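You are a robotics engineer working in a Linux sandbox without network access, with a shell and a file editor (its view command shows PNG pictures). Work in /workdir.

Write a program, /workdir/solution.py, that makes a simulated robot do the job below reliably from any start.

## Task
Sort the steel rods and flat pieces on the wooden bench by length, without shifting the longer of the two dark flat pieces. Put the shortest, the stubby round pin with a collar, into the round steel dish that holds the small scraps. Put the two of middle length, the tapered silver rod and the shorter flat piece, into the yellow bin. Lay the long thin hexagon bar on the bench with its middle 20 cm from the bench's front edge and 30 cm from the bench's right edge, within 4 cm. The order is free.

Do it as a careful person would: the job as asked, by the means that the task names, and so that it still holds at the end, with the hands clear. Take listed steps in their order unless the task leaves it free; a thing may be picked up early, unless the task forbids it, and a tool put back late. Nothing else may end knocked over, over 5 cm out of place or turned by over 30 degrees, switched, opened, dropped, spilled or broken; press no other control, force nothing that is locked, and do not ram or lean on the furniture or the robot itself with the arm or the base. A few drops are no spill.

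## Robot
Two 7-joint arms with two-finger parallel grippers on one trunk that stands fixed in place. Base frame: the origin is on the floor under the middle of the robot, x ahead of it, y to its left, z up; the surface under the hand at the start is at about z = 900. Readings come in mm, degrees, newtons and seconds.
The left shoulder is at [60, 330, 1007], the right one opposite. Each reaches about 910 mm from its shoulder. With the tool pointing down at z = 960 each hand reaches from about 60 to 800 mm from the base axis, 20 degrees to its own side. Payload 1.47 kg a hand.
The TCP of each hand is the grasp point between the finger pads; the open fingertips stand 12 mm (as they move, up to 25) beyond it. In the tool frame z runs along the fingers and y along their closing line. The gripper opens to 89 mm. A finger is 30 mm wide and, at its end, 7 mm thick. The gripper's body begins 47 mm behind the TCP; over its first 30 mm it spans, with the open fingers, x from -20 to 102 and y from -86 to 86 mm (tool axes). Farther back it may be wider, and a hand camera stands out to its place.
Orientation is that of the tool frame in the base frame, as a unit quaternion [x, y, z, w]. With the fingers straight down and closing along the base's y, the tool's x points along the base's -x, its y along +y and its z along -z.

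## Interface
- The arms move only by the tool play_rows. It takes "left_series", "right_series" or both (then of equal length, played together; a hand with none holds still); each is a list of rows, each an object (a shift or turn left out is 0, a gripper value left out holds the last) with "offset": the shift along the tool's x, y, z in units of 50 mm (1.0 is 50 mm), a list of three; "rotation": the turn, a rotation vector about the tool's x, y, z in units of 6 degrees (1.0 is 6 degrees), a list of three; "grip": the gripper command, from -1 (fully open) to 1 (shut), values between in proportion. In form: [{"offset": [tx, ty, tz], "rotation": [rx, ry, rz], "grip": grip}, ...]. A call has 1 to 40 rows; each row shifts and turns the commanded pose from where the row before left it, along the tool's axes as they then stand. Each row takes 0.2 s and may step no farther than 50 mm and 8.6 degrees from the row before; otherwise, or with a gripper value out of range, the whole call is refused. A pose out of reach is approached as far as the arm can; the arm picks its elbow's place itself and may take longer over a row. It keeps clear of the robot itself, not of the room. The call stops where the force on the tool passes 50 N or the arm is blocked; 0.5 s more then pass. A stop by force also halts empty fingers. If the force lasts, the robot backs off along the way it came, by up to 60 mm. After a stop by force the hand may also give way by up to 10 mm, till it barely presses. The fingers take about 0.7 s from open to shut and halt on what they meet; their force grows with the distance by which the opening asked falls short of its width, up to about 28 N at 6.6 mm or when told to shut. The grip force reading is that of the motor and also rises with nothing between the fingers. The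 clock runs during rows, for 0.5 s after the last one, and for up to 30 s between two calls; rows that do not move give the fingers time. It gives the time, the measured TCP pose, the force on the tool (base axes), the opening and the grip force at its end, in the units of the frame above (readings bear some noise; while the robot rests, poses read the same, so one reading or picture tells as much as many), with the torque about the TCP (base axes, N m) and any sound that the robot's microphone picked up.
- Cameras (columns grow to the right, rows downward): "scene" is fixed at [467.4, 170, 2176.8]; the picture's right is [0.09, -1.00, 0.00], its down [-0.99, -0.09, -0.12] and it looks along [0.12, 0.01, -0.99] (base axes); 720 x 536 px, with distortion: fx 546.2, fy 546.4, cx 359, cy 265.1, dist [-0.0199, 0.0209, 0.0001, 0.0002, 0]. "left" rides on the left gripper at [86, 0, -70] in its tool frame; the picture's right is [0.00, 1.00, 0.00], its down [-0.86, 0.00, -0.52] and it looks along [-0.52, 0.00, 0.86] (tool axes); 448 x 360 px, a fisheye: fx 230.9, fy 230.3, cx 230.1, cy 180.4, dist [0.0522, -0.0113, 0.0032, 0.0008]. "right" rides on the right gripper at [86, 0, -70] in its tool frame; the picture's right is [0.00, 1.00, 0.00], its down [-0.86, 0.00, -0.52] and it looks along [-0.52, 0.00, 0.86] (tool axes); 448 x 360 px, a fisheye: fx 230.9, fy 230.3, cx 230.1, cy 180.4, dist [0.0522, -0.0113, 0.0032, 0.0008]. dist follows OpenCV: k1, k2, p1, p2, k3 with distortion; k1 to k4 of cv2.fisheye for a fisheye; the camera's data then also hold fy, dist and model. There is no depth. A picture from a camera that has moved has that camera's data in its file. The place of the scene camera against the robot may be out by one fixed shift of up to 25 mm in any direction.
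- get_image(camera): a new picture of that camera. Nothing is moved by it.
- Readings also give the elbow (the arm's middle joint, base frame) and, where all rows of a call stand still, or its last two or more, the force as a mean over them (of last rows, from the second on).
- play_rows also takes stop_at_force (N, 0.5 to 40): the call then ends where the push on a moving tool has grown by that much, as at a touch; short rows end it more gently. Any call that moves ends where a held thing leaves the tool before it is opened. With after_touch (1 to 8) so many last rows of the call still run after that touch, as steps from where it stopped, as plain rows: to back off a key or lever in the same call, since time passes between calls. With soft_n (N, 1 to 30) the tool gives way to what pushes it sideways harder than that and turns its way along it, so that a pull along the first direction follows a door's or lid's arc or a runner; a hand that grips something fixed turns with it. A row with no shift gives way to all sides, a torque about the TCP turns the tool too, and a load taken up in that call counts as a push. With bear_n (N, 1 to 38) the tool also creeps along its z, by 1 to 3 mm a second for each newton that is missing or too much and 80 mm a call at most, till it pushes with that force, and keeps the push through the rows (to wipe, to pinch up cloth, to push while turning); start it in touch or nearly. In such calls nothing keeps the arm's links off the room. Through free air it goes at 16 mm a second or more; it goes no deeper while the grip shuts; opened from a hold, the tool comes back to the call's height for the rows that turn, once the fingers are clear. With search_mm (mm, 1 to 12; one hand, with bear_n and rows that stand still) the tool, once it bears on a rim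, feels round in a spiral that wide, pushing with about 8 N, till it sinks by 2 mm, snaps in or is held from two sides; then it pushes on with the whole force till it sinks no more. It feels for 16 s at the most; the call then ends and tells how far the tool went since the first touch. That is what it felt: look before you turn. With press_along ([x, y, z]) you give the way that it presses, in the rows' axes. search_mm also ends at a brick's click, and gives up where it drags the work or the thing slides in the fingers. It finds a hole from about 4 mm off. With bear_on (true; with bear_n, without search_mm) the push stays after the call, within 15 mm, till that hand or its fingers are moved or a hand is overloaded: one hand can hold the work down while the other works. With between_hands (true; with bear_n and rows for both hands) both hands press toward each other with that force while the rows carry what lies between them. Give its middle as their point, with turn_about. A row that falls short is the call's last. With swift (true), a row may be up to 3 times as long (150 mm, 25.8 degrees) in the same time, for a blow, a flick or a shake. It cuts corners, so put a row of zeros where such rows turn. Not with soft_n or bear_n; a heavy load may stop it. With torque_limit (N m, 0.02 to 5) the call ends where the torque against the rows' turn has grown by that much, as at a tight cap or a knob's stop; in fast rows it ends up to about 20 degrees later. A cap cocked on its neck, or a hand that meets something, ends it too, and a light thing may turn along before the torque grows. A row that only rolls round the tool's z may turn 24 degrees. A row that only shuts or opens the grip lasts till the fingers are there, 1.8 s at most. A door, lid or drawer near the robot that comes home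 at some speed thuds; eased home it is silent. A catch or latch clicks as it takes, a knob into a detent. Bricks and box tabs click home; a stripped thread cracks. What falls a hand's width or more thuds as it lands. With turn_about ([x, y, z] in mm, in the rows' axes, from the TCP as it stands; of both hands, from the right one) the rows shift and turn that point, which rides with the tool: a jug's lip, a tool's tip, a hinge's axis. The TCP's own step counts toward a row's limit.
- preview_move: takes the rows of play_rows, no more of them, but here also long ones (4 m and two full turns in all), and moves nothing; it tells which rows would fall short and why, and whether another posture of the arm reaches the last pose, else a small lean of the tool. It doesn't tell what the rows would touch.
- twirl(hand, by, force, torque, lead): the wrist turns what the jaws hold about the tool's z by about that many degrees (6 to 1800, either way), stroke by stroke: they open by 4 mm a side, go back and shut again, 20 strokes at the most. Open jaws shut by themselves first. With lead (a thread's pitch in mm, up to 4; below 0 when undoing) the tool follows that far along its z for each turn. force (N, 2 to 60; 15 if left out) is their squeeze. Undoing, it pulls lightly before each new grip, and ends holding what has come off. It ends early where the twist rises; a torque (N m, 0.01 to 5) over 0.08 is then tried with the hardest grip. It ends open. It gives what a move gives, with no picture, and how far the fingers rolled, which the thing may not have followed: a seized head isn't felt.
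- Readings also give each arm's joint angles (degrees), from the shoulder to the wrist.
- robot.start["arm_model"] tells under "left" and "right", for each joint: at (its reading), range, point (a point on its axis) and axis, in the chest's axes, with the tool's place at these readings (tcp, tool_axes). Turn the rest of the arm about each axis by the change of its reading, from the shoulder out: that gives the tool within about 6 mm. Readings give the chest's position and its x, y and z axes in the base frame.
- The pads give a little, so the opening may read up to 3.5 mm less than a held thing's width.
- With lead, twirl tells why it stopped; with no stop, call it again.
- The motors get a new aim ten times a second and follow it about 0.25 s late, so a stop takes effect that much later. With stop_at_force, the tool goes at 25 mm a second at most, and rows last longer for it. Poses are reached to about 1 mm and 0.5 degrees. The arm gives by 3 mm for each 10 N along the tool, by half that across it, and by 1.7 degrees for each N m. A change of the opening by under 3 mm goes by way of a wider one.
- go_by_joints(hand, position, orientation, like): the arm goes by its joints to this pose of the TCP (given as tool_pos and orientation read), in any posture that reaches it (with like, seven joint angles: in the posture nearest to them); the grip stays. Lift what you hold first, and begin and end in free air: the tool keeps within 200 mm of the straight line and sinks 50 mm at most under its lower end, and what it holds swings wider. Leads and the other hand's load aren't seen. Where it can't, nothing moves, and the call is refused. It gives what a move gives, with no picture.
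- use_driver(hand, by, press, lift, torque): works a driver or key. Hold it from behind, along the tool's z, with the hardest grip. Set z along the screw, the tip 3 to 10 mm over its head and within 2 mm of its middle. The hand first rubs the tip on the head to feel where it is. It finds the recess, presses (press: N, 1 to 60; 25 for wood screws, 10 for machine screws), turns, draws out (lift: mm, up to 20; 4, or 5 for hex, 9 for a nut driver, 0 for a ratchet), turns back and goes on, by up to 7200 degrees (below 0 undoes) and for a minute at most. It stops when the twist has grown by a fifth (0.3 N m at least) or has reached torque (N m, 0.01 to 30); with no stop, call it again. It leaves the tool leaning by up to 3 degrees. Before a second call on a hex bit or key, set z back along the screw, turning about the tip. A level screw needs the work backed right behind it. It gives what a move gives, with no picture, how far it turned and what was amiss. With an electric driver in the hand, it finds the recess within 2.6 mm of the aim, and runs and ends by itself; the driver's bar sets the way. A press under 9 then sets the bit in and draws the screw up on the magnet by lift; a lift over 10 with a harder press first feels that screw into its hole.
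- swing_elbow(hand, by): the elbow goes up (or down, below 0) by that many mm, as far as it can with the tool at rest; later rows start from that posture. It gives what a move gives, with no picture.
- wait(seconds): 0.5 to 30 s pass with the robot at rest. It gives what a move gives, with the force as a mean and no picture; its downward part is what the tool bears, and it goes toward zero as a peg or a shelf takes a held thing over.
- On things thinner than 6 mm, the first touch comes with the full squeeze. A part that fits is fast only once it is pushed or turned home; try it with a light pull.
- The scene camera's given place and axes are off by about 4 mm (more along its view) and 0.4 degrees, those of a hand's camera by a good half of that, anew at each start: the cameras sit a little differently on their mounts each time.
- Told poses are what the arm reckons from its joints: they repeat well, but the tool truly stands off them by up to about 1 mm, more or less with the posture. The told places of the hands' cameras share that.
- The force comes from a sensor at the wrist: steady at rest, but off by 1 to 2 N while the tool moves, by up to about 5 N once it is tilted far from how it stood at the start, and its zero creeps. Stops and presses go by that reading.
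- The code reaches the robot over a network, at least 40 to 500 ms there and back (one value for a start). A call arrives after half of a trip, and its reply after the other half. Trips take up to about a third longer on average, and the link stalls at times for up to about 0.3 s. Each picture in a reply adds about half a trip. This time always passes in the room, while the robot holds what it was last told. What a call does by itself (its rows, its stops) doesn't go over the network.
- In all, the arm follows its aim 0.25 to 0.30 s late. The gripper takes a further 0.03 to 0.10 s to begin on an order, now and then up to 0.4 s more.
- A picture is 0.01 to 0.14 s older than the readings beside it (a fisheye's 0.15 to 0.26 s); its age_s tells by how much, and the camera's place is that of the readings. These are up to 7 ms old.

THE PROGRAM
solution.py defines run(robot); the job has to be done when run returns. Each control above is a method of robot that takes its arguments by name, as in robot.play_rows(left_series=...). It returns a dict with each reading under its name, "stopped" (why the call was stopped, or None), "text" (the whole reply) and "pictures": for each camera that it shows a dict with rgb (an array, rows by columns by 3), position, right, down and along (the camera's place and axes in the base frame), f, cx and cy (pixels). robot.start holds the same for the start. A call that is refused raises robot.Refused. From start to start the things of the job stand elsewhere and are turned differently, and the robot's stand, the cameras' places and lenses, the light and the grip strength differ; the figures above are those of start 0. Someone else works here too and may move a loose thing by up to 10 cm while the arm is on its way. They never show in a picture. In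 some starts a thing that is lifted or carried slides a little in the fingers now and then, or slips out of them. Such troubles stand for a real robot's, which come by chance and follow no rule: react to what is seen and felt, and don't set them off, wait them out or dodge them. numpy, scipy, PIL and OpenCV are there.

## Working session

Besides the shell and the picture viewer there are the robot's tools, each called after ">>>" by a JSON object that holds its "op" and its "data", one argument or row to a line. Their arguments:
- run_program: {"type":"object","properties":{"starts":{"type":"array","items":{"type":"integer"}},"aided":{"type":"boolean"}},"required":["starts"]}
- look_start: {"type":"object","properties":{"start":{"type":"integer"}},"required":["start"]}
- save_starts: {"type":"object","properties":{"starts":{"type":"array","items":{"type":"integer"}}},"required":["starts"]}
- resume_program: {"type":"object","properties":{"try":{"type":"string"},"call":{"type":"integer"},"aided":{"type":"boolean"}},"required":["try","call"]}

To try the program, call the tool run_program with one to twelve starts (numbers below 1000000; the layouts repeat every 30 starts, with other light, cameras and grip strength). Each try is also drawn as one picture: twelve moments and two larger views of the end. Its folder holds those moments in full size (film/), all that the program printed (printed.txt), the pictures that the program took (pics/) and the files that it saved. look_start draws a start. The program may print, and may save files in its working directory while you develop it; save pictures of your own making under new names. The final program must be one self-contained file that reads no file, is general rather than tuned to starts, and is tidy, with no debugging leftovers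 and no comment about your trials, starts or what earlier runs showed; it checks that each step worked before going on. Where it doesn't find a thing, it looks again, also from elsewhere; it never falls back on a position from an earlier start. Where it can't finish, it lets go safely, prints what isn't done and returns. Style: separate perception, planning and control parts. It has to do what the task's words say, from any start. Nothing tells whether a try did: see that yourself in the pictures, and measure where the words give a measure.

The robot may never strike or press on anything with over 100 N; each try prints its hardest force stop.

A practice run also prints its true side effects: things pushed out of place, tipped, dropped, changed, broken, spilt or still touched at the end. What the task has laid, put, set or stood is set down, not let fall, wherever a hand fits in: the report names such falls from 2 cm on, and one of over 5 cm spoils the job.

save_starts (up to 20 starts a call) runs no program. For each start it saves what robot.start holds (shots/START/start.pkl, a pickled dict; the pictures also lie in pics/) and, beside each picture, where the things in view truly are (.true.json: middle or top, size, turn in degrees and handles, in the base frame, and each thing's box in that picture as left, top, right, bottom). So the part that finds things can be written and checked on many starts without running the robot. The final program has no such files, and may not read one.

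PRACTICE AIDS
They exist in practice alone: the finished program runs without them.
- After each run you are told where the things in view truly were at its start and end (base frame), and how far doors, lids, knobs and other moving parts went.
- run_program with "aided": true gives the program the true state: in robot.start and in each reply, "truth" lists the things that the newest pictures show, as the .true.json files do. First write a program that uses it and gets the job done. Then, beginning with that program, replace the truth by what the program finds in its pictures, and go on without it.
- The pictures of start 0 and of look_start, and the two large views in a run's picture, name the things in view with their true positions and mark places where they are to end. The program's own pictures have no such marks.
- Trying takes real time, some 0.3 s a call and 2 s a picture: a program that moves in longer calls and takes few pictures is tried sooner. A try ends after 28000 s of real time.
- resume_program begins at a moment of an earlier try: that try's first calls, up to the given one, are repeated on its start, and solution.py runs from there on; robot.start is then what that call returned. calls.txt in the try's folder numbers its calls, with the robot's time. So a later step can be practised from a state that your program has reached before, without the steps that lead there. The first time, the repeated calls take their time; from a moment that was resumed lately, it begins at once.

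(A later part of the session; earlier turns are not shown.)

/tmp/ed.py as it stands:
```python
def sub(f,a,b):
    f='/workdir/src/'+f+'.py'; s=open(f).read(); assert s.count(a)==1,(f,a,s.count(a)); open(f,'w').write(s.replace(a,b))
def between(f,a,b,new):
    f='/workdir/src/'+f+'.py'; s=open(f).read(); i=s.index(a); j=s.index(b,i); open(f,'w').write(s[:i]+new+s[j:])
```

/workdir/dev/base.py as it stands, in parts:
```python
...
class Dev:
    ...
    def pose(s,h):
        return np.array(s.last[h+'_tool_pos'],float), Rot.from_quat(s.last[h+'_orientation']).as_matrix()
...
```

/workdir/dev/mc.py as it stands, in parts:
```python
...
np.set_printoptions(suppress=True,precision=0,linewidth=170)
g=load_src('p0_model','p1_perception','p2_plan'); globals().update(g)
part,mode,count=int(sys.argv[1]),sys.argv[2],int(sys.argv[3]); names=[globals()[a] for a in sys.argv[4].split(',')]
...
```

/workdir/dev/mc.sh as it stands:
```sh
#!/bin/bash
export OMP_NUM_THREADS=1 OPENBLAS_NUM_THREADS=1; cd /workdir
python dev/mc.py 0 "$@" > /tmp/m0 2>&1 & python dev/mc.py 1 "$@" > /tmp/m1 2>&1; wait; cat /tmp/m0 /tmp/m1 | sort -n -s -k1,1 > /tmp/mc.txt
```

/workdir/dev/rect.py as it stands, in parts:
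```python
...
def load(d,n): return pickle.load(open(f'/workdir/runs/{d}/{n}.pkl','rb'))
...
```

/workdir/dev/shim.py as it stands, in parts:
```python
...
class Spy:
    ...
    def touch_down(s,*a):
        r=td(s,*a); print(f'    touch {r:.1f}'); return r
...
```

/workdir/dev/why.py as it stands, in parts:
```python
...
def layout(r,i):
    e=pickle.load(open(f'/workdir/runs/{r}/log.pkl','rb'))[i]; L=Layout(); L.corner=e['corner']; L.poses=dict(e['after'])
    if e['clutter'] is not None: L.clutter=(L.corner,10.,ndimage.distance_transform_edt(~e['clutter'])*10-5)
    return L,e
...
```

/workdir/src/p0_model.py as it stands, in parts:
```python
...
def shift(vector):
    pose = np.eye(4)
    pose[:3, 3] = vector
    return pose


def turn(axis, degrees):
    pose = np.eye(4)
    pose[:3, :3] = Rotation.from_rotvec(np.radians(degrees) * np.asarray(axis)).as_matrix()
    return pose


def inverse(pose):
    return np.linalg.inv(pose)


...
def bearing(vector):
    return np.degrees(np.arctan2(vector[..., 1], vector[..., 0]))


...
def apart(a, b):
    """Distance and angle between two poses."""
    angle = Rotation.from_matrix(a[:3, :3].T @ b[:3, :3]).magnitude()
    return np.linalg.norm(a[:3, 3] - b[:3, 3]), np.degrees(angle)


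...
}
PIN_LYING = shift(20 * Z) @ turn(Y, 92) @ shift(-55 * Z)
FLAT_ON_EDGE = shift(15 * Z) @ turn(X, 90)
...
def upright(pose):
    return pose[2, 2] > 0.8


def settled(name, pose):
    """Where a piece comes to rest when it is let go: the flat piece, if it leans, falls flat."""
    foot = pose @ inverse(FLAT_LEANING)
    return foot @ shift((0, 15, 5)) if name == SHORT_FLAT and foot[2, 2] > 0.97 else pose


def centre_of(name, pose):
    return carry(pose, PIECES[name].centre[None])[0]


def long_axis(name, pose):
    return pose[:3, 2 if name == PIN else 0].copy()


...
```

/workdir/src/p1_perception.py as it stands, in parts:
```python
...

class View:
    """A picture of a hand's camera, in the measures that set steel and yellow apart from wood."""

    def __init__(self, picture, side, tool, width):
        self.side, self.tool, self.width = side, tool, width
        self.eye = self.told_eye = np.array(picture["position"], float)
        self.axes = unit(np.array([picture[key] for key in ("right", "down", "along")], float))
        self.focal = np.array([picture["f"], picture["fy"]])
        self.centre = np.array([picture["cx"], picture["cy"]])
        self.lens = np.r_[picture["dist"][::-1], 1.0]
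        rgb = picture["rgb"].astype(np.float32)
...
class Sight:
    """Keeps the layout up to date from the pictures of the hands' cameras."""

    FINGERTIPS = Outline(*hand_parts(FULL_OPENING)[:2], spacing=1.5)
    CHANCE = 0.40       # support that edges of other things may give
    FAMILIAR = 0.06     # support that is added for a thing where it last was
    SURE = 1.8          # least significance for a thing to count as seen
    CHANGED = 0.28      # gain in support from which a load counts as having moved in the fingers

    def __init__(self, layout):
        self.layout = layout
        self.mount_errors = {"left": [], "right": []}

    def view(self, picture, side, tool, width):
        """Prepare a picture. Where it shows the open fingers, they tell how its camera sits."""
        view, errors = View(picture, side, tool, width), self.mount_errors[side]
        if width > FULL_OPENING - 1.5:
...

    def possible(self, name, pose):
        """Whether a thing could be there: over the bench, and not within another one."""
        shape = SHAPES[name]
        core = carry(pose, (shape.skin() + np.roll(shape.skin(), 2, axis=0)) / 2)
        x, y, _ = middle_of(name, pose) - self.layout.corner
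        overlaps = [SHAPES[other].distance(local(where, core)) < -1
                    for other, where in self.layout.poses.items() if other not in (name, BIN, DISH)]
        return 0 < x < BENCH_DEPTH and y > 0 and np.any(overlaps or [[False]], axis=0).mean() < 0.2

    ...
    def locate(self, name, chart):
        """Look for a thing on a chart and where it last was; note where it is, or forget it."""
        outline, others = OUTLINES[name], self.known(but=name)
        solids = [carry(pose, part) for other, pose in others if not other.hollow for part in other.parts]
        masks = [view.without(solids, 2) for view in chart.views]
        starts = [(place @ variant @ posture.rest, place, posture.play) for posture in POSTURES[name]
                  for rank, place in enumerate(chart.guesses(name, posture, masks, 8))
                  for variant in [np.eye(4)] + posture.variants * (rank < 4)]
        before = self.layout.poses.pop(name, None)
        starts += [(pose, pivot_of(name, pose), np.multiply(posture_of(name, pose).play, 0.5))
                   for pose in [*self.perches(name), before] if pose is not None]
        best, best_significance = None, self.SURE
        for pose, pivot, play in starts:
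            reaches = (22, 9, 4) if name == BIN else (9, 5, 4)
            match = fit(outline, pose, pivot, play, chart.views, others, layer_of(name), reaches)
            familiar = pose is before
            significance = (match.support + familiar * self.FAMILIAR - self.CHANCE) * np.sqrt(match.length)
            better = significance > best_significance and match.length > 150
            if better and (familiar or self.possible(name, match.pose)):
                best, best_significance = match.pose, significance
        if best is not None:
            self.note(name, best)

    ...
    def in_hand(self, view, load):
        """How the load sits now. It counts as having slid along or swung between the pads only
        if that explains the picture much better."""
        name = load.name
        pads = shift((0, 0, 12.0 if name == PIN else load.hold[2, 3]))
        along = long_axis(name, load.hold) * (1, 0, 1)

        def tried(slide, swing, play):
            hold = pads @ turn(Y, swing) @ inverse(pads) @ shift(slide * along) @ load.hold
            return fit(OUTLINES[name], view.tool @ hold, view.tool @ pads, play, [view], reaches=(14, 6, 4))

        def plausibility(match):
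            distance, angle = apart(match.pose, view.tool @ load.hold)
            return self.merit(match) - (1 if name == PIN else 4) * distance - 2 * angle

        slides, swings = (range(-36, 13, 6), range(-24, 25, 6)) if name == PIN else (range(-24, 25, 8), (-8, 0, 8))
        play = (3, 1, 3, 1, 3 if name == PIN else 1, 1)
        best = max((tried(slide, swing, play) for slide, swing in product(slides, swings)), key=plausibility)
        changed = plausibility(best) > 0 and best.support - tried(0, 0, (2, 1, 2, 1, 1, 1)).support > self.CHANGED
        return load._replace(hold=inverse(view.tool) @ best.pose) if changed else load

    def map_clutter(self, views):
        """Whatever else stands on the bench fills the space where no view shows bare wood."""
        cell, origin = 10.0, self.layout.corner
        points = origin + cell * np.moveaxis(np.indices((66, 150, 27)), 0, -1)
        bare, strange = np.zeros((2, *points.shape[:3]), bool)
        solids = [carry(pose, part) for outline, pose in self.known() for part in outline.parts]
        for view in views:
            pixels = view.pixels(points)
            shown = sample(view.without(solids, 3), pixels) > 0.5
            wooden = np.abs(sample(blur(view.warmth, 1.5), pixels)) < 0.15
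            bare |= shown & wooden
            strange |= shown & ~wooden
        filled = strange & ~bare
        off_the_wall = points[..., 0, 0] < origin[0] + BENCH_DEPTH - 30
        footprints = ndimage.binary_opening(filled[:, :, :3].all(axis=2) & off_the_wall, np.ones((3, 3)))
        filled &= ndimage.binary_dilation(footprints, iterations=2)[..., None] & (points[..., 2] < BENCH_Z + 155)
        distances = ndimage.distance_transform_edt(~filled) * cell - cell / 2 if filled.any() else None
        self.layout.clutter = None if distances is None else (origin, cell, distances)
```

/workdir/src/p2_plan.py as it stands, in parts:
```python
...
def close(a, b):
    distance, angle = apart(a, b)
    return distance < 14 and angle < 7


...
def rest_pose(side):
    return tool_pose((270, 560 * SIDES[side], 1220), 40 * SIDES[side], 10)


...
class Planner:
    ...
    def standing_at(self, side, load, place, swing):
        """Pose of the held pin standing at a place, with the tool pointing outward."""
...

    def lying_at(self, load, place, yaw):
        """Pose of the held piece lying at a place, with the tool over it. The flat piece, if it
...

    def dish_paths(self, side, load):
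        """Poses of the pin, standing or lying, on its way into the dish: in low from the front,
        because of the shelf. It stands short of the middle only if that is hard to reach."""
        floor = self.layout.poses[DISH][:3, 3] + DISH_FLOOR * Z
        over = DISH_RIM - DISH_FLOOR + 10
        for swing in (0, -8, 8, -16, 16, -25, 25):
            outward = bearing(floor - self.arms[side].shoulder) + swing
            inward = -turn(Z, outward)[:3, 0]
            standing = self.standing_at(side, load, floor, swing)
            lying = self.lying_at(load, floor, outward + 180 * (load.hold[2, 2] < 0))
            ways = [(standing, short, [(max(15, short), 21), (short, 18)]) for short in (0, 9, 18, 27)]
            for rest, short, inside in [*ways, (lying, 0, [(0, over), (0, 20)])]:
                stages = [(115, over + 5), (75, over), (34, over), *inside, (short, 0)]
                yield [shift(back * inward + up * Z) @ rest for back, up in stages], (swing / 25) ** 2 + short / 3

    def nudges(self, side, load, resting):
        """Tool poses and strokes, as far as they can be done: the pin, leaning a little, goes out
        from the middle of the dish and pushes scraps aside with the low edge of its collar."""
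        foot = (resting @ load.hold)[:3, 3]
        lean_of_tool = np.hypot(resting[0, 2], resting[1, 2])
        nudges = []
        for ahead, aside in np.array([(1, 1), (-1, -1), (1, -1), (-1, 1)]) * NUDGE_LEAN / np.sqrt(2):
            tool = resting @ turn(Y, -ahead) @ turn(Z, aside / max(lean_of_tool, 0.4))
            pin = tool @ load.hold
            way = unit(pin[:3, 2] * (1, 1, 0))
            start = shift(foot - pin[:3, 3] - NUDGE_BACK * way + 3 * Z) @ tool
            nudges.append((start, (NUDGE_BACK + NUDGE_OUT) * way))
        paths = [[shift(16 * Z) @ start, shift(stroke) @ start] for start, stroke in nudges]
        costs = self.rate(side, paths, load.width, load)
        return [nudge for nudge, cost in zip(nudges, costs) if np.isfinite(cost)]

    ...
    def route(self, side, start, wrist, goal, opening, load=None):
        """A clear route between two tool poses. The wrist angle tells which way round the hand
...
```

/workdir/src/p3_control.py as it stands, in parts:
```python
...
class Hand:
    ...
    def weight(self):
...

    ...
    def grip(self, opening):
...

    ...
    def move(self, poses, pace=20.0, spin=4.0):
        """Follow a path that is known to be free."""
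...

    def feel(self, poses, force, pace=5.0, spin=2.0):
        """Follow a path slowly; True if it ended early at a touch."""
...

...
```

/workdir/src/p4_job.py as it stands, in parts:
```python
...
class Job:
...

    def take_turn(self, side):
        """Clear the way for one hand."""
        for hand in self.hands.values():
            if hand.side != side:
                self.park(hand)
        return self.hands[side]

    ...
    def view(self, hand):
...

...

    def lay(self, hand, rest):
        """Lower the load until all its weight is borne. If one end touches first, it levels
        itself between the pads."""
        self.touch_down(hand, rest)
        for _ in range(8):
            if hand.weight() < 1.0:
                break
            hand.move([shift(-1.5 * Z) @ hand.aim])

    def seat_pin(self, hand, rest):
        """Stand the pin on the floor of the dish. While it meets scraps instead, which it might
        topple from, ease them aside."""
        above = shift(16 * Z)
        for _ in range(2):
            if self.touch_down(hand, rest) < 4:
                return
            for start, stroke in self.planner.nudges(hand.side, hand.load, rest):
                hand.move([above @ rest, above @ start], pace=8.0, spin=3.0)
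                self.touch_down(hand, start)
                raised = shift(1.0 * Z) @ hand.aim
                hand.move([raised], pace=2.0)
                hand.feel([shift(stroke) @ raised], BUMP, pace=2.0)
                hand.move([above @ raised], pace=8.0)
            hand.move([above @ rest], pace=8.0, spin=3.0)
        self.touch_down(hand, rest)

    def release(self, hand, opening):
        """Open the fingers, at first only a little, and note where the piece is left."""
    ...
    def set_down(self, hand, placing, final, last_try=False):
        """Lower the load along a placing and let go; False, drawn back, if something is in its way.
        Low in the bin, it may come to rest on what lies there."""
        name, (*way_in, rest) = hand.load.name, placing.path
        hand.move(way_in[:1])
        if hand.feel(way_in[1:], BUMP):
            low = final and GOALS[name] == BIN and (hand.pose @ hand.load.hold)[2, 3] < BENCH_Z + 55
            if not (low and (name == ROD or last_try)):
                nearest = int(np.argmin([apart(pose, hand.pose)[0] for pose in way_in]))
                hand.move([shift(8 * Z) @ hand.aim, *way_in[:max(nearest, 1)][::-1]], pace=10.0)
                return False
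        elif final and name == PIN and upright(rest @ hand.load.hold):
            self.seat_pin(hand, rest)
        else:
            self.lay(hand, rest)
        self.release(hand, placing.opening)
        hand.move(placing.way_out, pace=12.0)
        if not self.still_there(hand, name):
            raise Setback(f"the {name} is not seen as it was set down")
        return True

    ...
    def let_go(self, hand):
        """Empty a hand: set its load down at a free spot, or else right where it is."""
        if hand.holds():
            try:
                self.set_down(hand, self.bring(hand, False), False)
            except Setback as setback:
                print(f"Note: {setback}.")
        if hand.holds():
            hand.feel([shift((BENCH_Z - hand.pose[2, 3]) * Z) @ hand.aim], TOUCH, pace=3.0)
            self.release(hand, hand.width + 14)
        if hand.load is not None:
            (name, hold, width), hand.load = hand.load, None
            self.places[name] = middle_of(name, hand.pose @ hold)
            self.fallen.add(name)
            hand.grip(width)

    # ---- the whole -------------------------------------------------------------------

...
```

```bash
cd /workdir; PYTHONPATH=/tmp python - <<'E'
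from ed import *
# --- pin leaning
sub('p0_model','PIN_LYING = shift','COLLAR = SHAPES[PIN].high[0]\nPIN_LYING = shift')
between('p0_model','def settled(name, pose):','def centre_of','''def settled(name, pose):
    """Where a piece comes to rest if it is let go leaning: the pin rights itself, the flat piece
    falls flat."""
    if name == PIN and upright(pose):
        return shift(pose[:3, 3] - COLLAR * np.hypot(*pose[:2, 2]) * Z)
    foot = pose @ inverse(FLAT_LEANING)
    return foot @ shift((0, 15, 5)) if name == SHORT_FLAT and foot[2, 2] > 0.97 else pose


''')
between('p2_plan','    def dish_paths(self, side, load):','    def nudges(self, side, load, resting):','''    def dish_paths(self, side, load):
        """Poses of the pin, standing or lying, on its way into the dish: in low from the front,
        because of the shelf. Where the middle is hard to reach, the pin leans back on the edge
        of its collar, or even stands short of the middle."""
        floor = self.layout.poses[DISH][:3, 3] + DISH_FLOOR * Z
        over = DISH_RIM - DISH_FLOOR + 10
        for swing in (0, -8, 8, -16, 16, -25, 25):
            outward = bearing(floor - self.arms[side].shoulder) + swing
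            inward = -turn(Z, outward)[:3, 0]
            edge = shift(floor + COLLAR * inward)
            standing = inverse(edge) @ self.standing_at(side, load, floor, swing)
            ways = [(edge @ turn(np.cross(Z, inward), lean) @ standing,
                     [(max(15, short), 21), (short, 18), (short, 0)], 0.3 * lean + 0.6 * short)
                    for lean, short in ((0, 0), (5, 0), (10, 0), (10, 12), (10, 24))]
            lying = self.lying_at(load, floor, outward + 180 * (load.hold[2, 2] < 0))
            for rest, inside, cost in [*ways, (lying, [(0, over), (0, 20), (0, 0)], 0.0)]:
                stages = [(115, over + 5), (75, over), (34, over), *inside]
                yield [shift(back * inward + up * Z) @ rest for back, up in stages], cost + (swing / 25) ** 2

''')
# --- in hand
sub('p1_perception','''

class View:''','''
# How a load may move between the pads: slides and swings to try, the play of the fit, how much each
# millimetre and degree speak against such a move, and the gain in support that proves it.
Slack = namedtuple("Slack", "slides swings play doubts gain")
PIN_SLACK = Slack(range(-42, 13, 6), range(-24, 25, 6), (3, 1, 3, 1, 3, 1), (0.02, 0.04), 0.20)
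BAR_SLACK = Slack(range(-24, 25, 8), (-8, 0, 8), (3, 1, 3, 1, 1, 1), (0.16, 0.08), 0.28)


class View:''')
sub('p1_perception','''    CHANGED = 0.28      # gain in support from which a load counts as having moved in the fingers
''','')
sub('p1_perception','''    def possible(self, name, pose):''','''    def significance(self, match, familiar=False):
        return (match.support + familiar * self.FAMILIAR - self.CHANCE) * np.sqrt(match.length)

    def possible(self, name, pose):''')
sub('p1_perception','''            significance = (match.support + familiar * self.FAMILIAR - self.CHANCE) * np.sqrt(match.length)
''','''            significance = self.significance(match, familiar)
''')
between('p1_perception','''        name = load.name
        pads = shift(''','    def map_clutter','''        name, slack = load.name, PIN_SLACK if load.name == PIN else BAR_SLACK
        pads = shift((0, 0, 12.0 if name == PIN else load.hold[2, 3]))
        along = long_axis(name, load.hold) * (1, 0, 1)

        def tried(slide, swing, play=slack.play):
            hold = pads @ turn(Y, swing) @ inverse(pads) @ shift(slide * along) @ load.hold
            return fit(OUTLINES[name], view.tool @ hold, view.tool @ pads, play, [view], reaches=(14, 6, 4))

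        def plausibility(match):
            return self.significance(match) - np.dot(slack.doubts, apart(match.pose, view.tool @ load.hold))

        best = max((tried(slide, swing) for slide, swing in product(slack.slides, slack.swings)), key=plausibility)
        changed = plausibility(best) > 0 and best.support - tried(0, 0, (2, 1, 2, 1, 1, 1)).support > slack.gain
        return load._replace(hold=inverse(view.tool) @ best.pose) if changed else load

''')
# --- backing out
sub('p4_job','''    def take_turn(self, side):''','''    def get_clear(self, hand):
        """Where an empty hand is hemmed in, draw it gently back the way its fingers point."""
        for _ in range(3):
            if close(hand.aim, rest_pose(hand.side)) or self.route(hand, rest_pose(hand.side)) is not None:
                return
            hand.feel([hand.aim @ shift(-40 * Z)], BUMP)

    def take_turn(self, side):''')
between('p4_job','    def lay(self, hand, rest):','    def seat_pin','''    def unload(self, hand):
        """Go on down from a touch until all the weight is borne. If one end of the load has
        touched first, it levels itself between the pads."""
        for _ in range(8):
            if hand.weight() < 1.0:
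                break
            hand.move([shift(-1.5 * Z) @ hand.aim])

''')
sub('p4_job','''            self.lay(hand, rest)
''','''            self.touch_down(hand, rest)
            self.unload(hand)
''')
sub('p4_job','''TOUCH, pace=3.0)
            self.release(hand, hand.width + 14)''','''TOUCH, pace=3.0)
            self.unload(hand)
            self.release(hand, hand.width + 14)''')
sub('p4_job','''            hand.grip(width)
''','''            hand.grip(width)
        self.get_clear(hand)
''')
sub('p4_job','"""Empty a hand: set its load down at a free spot, or else right where it is."""','"""Free a hand: set its load down at a free spot, or else right where it is."""')
E
grep -n "merit" src/*.py; sed -i "s/off=f\" off{/off=f\" lean{np.degrees(np.arccos(min(1,(pl.path[-1]@p.grasp.load.hold)[2,2]))):.0f} off{/" dev/mc.py; time dev/mc.sh n 10 PIN 27 23; cat /tmp/mc.txt
```

```text
src/p1_perception.py:372:    def merit(self, match):
src/p1_perception.py:466:            found.append((self.merit(match) + familiar * self.FAMILIAR * match.length - distance / 2, familiar, match))
23  col l g0.6 p3.9 t45 lean5 off0  2s
23  col l g0.6 p4.3 t45 lean5 off0  3s
23  col l g0.6 p4.3 t45 lean5 off0  2s
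23  col l g1.3 p2.8 t50 lean0 off0  2s
23  col l g1.4 p3.1 t50 lean0 off0  2s
23  col l g0.7 p3.9 t45 lean5 off0  3s
23  col l g1.3 p3.1 t50 lean0 off0  2s
23  col l g1.4 p2.8 t50 lean0 off0  2s
23  col l g0.7 p4.3 t45 lean5 off0  3s
23  col l g1.3 p2.8 t50 lean0 off0  3s
27  col l g1.7 p6.5 t45 lean5 off0  3s
27  col l g1.7 p6.0 t45 lean5 off0  4s
27  col l g1.8 p7.1 t40 lean10 off0  4s
27  col l g1.8 p7.4 t40 lean10 off0  3s
27  col l g1.8 p6.7 t40 lean10 off0  3s
27  col l g1.8 p7.6 t40 lean10 off0  3s
27  col l g1.8 p7.1 t40 lean10 off0  2s
27  col l g1.8 p7.1 t40 lean10 off0  4s
27  col l g1.8 p7.9 t40 lean10 off0  4s
27  col l g1.8 p6.8 t40 lean10 off0  2s
real	0m31.797s
user	0m56.897s
sys	0m0.637s
```

```bash
cd /workdir; ls; ls src dev; wc -l src/*; cat /tmp/stub.py; cat dev/build.sh; ls -d */ | tail -30
```

```text
dev
pics
runs
shots
solution.py
src
start0
v
dev:
__pycache__
base.py
brief.sh
build.sh
calbin.py
data.py
dragtest.py
drops.py
edgetest.py
ev.sh
evalp.py
evround.py
ex1.py
geo.py
handall.py
handdata.py
kin.py
landed.py
lyingtest.py
margins.py
mc.py
mc.sh
mont.py
nograsp.py
offline.py
ov.py
ov_arm.py
pin2.py
pintest.py
plantest.py
rect.py
seefit.py
seehand.py
shelf.py
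shim.py
show.py
src_drag
src_v2
tab.py
tr.sh
vptest.py
why.py

src:
p0_model.py
p1_perception.py
p2_plan.py
p3_control.py
p4_job.py
  255 src/p0_model.py
  508 src/p1_perception.py
  485 src/p2_plan.py
  122 src/p3_control.py
  323 src/p4_job.py
 1693 total
import sys
sys.path.insert(0,'/workdir/dev')
from shim import make
run=make()
#!/bin/bash
cd /workdir
python - <<'PY'
parts=[open(f'src/{p}.py').read().strip('\n') for p in ('p0_model','p1_perception','p2_plan','p3_control','p4_job')]
open('solution.py','w').write('\n\n\n'.join(parts)+'\n')
PY
python -c "import ast;ast.parse(open('/workdir/solution.py').read())"; wc solution.py
dev/
pics/
runs/
shots/
src/
start0/
v/
```

```bash
cd /workdir; cat src/p0_model.py src/p3_control.py
```

```text
"""Sort the steel pieces on the bench by length.

The collared pin is set in the scrap dish, the tapered rod and the shorter flat
piece are laid in the yellow bin, and the hexagon bar is laid at its measured place.

Parts: geometry and shapes, perception, planning, control, the job.
Units are millimetres, degrees and newtons; poses are 4 x 4 matrices in the base frame.
"""
from collections import Counter, namedtuple
from itertools import product

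import cv2
import numpy as np
from scipy import ndimage
from scipy.spatial import ConvexHull
from scipy.spatial.transform import Rotation

# ======================================================================================
# Geometry and shapes
# ======================================================================================

X, Y, Z = np.eye(3)
BENCH_Z = 900.0
BENCH_DEPTH, BENCH_LENGTH = 650.0, 1500.0
BAR_FROM_FRONT, BAR_FROM_RIGHT, BAR_TOLERANCE = 200.0, 300.0, 40.0
BIN_FLOOR, BIN_RIM, BIN_INNER_END = 4.0, 125.0, 112.0
DISH_FLOOR, DISH_RIM = 14.0, 42.0

PIN, ROD, SHORT_FLAT, HEX_BAR = "collared pin", "tapered rod", "shorter flat piece", "hexagon bar"
LONG_FLAT, BIN, DISH = "longer flat piece", "yellow bin", "scrap dish"


def shift(vector):
    pose = np.eye(4)
    pose[:3, 3] = vector
    return pose


def turn(axis, degrees):
    pose = np.eye(4)
    pose[:3, :3] = Rotation.from_rotvec(np.radians(degrees) * np.asarray(axis)).as_matrix()
    return pose


def inverse(pose):
    return np.linalg.inv(pose)


def carry(pose, points):
    """Points of a local frame, in the frame that the pose (or stack of poses) is given in."""
    return points @ np.swapaxes(pose[..., :3, :3], -1, -2) + pose[..., None, :3, 3]


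def local(pose, points):
    """Points of the outer frame, in the pose's own frame."""
    return (points - pose[:3, 3]) @ pose[:3, :3]


def unit(vectors):
    return vectors / np.maximum(np.linalg.norm(vectors, axis=-1, keepdims=True), 1e-9)


def bearing(vector):
    return np.degrees(np.arctan2(vector[..., 1], vector[..., 0]))


def wrapped(degrees):
    return (degrees + 180.0) % 360.0 - 180.0


def apart(a, b):
    """Distance and angle between two poses."""
    angle = Rotation.from_matrix(a[:3, :3].T @ b[:3, :3]).magnitude()
    return np.linalg.norm(a[:3, 3] - b[:3, 3]), np.degrees(angle)


def between(a, b, share):
    pose = a.copy()
    step = Rotation.from_matrix(a[:3, :3].T @ b[:3, :3]).as_rotvec()
    pose[:3, :3] = a[:3, :3] @ Rotation.from_rotvec(share * step).as_matrix()
    pose[:3, 3] += share * (b[:3, 3] - a[:3, 3])
    return pose


def line(a, b, count):
    return np.array([between(a, b, share) for share in np.linspace(0, 1, count)])


def tool_pose(position, heading, tilt=0.0):
    """Fingers down, camera toward the heading; a tilt swings the fingers toward it."""
    return shift(position) @ turn(Z, heading) @ turn(Y, -tilt) @ turn(X, 180)


class Shape:
    """A solid made of blocks (x0, x1, y0, y1, z0, z1) and rings round z (r0, r1, z0, z1)."""

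    def __init__(self, blocks=(), rings=()):
        self.blocks = np.array(blocks, float).reshape(-1, 3, 2)
        self.rings = np.array(rings, float).reshape(-1, 2, 2)
        hulls = list(self.blocks) + [[(-r, r), (-r, r), z] for (_, r), z in self.rings]
        self.low, self.high = np.min(hulls, axis=(0, 2)), np.max(hulls, axis=(0, 2))

    def distance(self, points):
        """Signed distance of points given in the shape's own frame."""
        polar = np.stack([np.hypot(points[:, 0], points[:, 1]), points[:, 2]], axis=1)
        nearest = np.full(len(points), np.inf)
        for parts, where in ((self.blocks, points), (self.rings, polar)):
            for part in parts:
                gap = np.maximum(part[:, 0] - where, where - part[:, 1])
                outside = np.linalg.norm(np.maximum(gap, 0), axis=1)
                nearest = np.minimum(nearest, outside + np.minimum(gap.max(axis=1), 0))
        return nearest

    def skin(self, spacing=16.0):
        """Points along the edges of all parts."""
        points = []
        for (x0, x1), ys, zs in self.blocks:
            points += product(np.linspace(x0, x1, int((x1 - x0) / spacing) + 2), ys, zs)
        for (_, r), (z0, z1) in self.rings:
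            heights = np.linspace(z0, z1, int((z1 - z0) / spacing) + 2)
            for z, angle in product(heights, np.radians(np.arange(0, 360, 45))):
                points.append((r * np.cos(angle), r * np.sin(angle), z))
        return np.array(points)


# Bars have their origin in the middle and x along them, the rod's x points to its tip.
# Pin, dish and bin have their origin under the middle, the bin's x points to its open front.
SHAPES = {
    PIN: Shape(rings=[(0, 22, 0, 8), (0, 12.5, 8, 88), (0, 18, 88, 108)]),
    ROD: Shape([(-90, -20, -16, 16, -14, 14), (-20, 90, -6, 6, -6, 6)]),
    SHORT_FLAT: Shape([(-110, 110, -15, 15, -5, 5)]),
    LONG_FLAT: Shape([(-150, 150, -22.5, 22.5, -4, 4)]),
    HEX_BAR: Shape([(-180, 180, -11, 11, -9.5, 9.5)]),
    DISH: Shape(rings=[(62, 75, 0, DISH_RIM)]),
    BIN: Shape([(-117, 115, 71, 75, 0, BIN_RIM), (-117, 115, -75, -71, 0, BIN_RIM),
                (-117, -BIN_INNER_END, -75, 75, 0, BIN_RIM), (BIN_INNER_END, 117, -75, 75, 0, 72),
                (BIN_INNER_END, 115, 60, 75, 0, BIN_RIM), (BIN_INNER_END, 115, -75, -60, 0, BIN_RIM)]),
}
COLLAR = SHAPES[PIN].high[0]
PIN_LYING = shift(20 * Z) @ turn(Y, 92) @ shift(-55 * Z)
FLAT_ON_EDGE = shift(15 * Z) @ turn(X, 90)
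FLAT_LEANING = turn(X, 58) @ shift((0, 15, 5))      # on one long edge, past the point of balance
# Wall, shelf and peg hooks, from the front right corner of the bench top.
FIXTURES = Shape([(BENCH_DEPTH, 800, -500, 2000, -100, 1200), (520, 700, 420, 970, 250, 274),
                  (515, 700, -100, 1600, 370, 1200)])

# Grip width, how far the fingers reach under the middle of the lying piece, weight, centre of mass.
Piece = namedtuple("Piece", "width depth weight centre")
PIECES = {
    PIN: Piece(25.0, 16.0, 4.6, 55.0 * Z),
    SHORT_FLAT: Piece(30.0, 10.0, 5.2, 0.0 * X),
    ROD: Piece(32.0, 11.0, 5.5, -42.0 * X),
    HEX_BAR: Piece(22.0, 9.0, 10.3, 0.0 * X),
}
EDGEWAYS = PIECES[SHORT_FLAT]._replace(width=10.0, depth=0.0)

FULL_OPENING = 88.8
CAMERA_MOUNT = np.array([86.0, 0.0, -70.0])
FINGERS, LINKAGE, BODY, LINKS, LOAD = range(5)


def upright(pose):
    return pose[2, 2] > 0.8


def settled(name, pose):
    """Where a piece comes to rest if it is let go leaning: the pin rights itself, the flat piece
    falls flat."""
    if name == PIN and upright(pose):
        return shift(pose[:3, 3] - COLLAR * np.hypot(*pose[:2, 2]) * Z)
    foot = pose @ inverse(FLAT_LEANING)
    return foot @ shift((0, 15, 5)) if name == SHORT_FLAT and foot[2, 2] > 0.97 else pose


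def centre_of(name, pose):
    return carry(pose, PIECES[name].centre[None])[0]


def long_axis(name, pose):
    return pose[:3, 2 if name == PIN else 0].copy()


def fingertip(opening):
    """How far the fingertips stand beyond the TCP; they ride on 55 mm links."""
    return np.sqrt(55.0 ** 2 - (opening / 2 - 8.9) ** 2) - 30.0


def hand_spheres(opening):
    """The gripper as rows of x, y, z, radius and group, in the tool frame."""
    tip, pad = fingertip(opening), opening / 2
    root = np.array([pad + 8, tip - 46])
    knuckle = np.array([46.5 + 0.41 * opening, -38 - 0.2 * opening - 0.0018 * opening ** 2])
    half = [(x, pad + 3.5, tip - z, 3.5, FINGERS) for x, z in product((-11.5, -4, 4, 11.5), (3.5, 9))]
    half += [(x, pad + 6, tip - z, 6, FINGERS) for x, z in product((-10, 0, 10), (17, 26, 35))]
    half += [(x, *(root + share * (knuckle - root)), 8 - 2 * share, LINKAGE)
             for x, share in product((-5, 5), (0, 0.33, 0.67, 1))]
    half += [(0, knuckle[0] - 10, knuckle[1] - 13, 8, LINKAGE)]
    half += [(x, y, -57, 10, LINKAGE) for x, y in product((-17, 17), (8, 25, 42))]
    half += [(0, 26, -75, 27, LINKAGE), (0, 18, -105, 34, LINKAGE), (0, 16, -135, 38, BODY)]
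    middle = [(-44, 0, -98, 21, BODY), (-44, 0, -112, 21, BODY), (94, 0, -84, 20, BODY),
              (70, 0, -102, 8, BODY), (52, 0, -115, 8, BODY),
              (0, 0, -175, 50, BODY), (0, 0, -215, 45, BODY), (0, 0, -255, 48, BODY)]
    return np.array(half + [(x, -y, *rest) for x, y, *rest in half] + middle, float)


class Layout:
    """What is known of the bench: its corner, the things on it and any other clutter."""

    def __init__(self):
        self.corner = None      # front right corner of the bench top
        self.poses = {}
        self.clutter = None     # (origin, cell size, grid of distances)

    def distance(self, points, without=(), horizon=70.0):
        """Distance of points from everything but the bench top, up to the horizon."""
        flat = points.reshape(-1, 3)
        nearest = np.full(len(flat), horizon)
        solids = [(SHAPES[name], pose) for name, pose in self.poses.items() if name not in without]
        if self.corner is not None:
            solids.append((FIXTURES, shift(self.corner)))
        for shape, pose in solids:
            own = local(pose, flat)
            near = np.all((own > shape.low - horizon) & (own < shape.high + horizon), axis=1)
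            nearest[near] = np.minimum(nearest[near], shape.distance(own[near]))
        if self.clutter is not None:
            origin, cell, grid = self.clutter
            where = ((flat - origin) / cell).T
            nearest = np.minimum(nearest, ndimage.map_coordinates(grid, where, order=1, cval=horizon))
        return nearest.reshape(points.shape[:-1])

    def bar_place(self):
        return self.corner + (BAR_FROM_FRONT, BAR_FROM_RIGHT, 0.0)

    def container(self, point):
        """The bin or the dish, if a point lies well within its walls."""
        if BIN in self.poses and np.all(np.abs(local(self.poses[BIN], point)) < (BIN_INNER_END, 71, BIN_RIM)):
            return BIN
        if DISH in self.poses and np.linalg.norm(local(self.poses[DISH], point)[:2]) < 50:
            return DISH
        return None

    def ground(self, point):
        """Height of the bench top or the container's floor under a point."""
        return BENCH_Z + {BIN: BIN_FLOOR, DISH: DISH_FLOOR, None: 0.0}[self.container(point)]

    def inside(self, name, container):
        return name in self.poses and self.container(centre_of(name, self.poses[name])) == container

    def sorted(self, name):
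        if name == HEX_BAR:
            return name in self.poses and np.linalg.norm(
                self.poses[name][:2, 3] - self.bar_place()[:2]) < BAR_TOLERANCE / 2
        return self.inside(name, DISH if name == PIN else BIN)


# ======================================================================================
# Control
# ======================================================================================

ROW_MM, ROW_DEGREES, ROWS_PER_CALL = 50.0, 6.0, 40
GRIP_TOLERANCE = 5.5


class Setback(Exception):
    """A step did not work out; the job has to look again and try anew."""


class Hand:
    """One arm with its gripper and camera."""

    def __init__(self, robot, side):
        self.robot, self.side = robot, side
        self.opening, self.load = FULL_OPENING, None
        self.read(robot.start)
        self.aim = self.pose
        self.tare()

    def read(self, reply):
        self.pose = shift(reply[f"{self.side}_tool_pos"])
        self.pose[:3, :3] = Rotation.from_quat(reply[f"{self.side}_orientation"]).as_matrix()
        self.joints = np.array(reply[f"{self.side}_joint angles"], float)
        self.width = reply[f"{self.side}_width"]
        self.wrench = np.r_[reply[f"{self.side}_ft_force"], reply[f"{self.side}_torque"]]

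    def tare(self):
        self.zero = self.wrench

    def weight(self):
        return self.zero[2] - self.wrench[2]

    def lever(self):
        """Where the felt weight acts, as a level offset from the TCP."""
        torque = self.wrench[3:] - self.zero[3:]
        return 1000 * np.array([torque[1], -torque[0]]) / max(self.weight(), 1.0)

    def arrived(self, reply, aim):
        """Take in the reply to a move and tell whether the hand is where it was sent."""
        self.read(reply)
        distance, angle = apart(self.pose, aim)
        there = reply["stopped"] is None and distance < 6 and angle < 3
        self.aim = aim if there else self.pose
        if self.load is not None and (not there or self.weight() < PIECES[self.load.name].weight / 2):
            self.read(self.robot.wait(seconds=0.5))
        if self.load is not None and not self.holds():
            raise Setback(f"the {self.load.name} has slipped from the fingers")
        return there

    def holds(self):
        return self.load is not None and abs(self.width - self.load.width) < GRIP_TOLERANCE

    def picture(self):
        return self.robot.get_image(camera=self.side)["pictures"][self.side]

    def grip(self, opening):
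        if opening != self.opening:
            self.opening = opening
            command = float(np.clip(1 - 2 * opening / FULL_OPENING, -1, 1))
            self.read(self.robot.play_rows(**{f"{self.side}_series": [{"grip": command}]}))

    def waypoints(self, poses, pace, spin):
        """Evenly spaced poses along a path, at most pace mm and spin degrees apart."""
        path = [self.aim, *poses]
        lengths = [max(np.divide(apart(a, b), (pace, spin))) + 1e-6 for a, b in zip(path, path[1:])]
        marks = np.cumsum([0.0] + lengths)
        if marks[-1] < 0.01:
            return []
        places = np.interp(np.linspace(0, marks[-1], int(np.ceil(marks[-1])) + 1)[1:], marks, range(len(path)))
        starts = np.minimum(places.astype(int), len(path) - 2)
        return [between(path[i], path[i + 1], place - i) for i, place in zip(starts, places)]

    def play(self, waypoints, **options):
        """Go through the waypoints in one call; False if it was stopped on the way."""
        rows = []
        for before, after in zip([self.aim, *waypoints], waypoints):
            step = inverse(before) @ after
            twist = Rotation.from_matrix(step[:3, :3]).as_rotvec(degrees=True)
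            rows.append({"offset": (step[:3, 3] / ROW_MM).tolist(), "rotation": (twist / ROW_DEGREES).tolist()})
        return self.arrived(self.robot.play_rows(**{f"{self.side}_series": rows}, **options), waypoints[-1])

    def move(self, poses, pace=20.0, spin=4.0):
        """Follow a path that is known to be free."""
        waypoints = self.waypoints(poses, pace, spin)
        for first in range(0, len(waypoints), ROWS_PER_CALL):
            if not self.play(waypoints[first:first + ROWS_PER_CALL]):
                raise Setback(f"the {self.side} arm was stopped on its way")

    def feel(self, poses, force, pace=5.0, spin=2.0):
        """Follow a path slowly; True if it ended early at a touch."""
        waypoints = self.waypoints(poses, pace, spin)
        return not all(self.play(waypoints[first:first + ROWS_PER_CALL], stop_at_force=force)
                       for first in range(0, len(waypoints), ROWS_PER_CALL))

    def swing(self, pose, joints):
        """Go by the joints to a pose in open air, into the given posture."""
        orientation = Rotation.from_matrix(pose[:3, :3]).as_quat().tolist()
        try:
            reply = self.robot.go_by_joints(hand=self.side, position=pose[:3, 3].tolist(),
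                                            orientation=orientation, like=joints.tolist())
        except self.robot.Refused:
            return self.move([pose], pace=30.0, spin=6.0)
        if not self.arrived(reply, pose):
            raise Setback(f"the {self.side} arm was stopped on its way")

    def follow(self, route):
        """Travel along a route in short stretches, each ending with the elbow up. A load is
        carried by rows, which are gentler and stop at once if it slips."""
        pace = 40.0 if self.load is None else 20.0
        self.move(route.out, pace)
        for part in np.array_split(range(len(route.joints)), len(route.joints) // 16 + 1):
            pose, joints = route.across[part[-1]], route.joints[part[-1]]
            if self.load is not None or close(pose, self.aim):
                self.move(route.across[part], pace)
            if not close(pose, self.aim) or abs(self.joints[2]) > 12:
                self.swing(pose, joints)
        self.move(route.into, pace)
```

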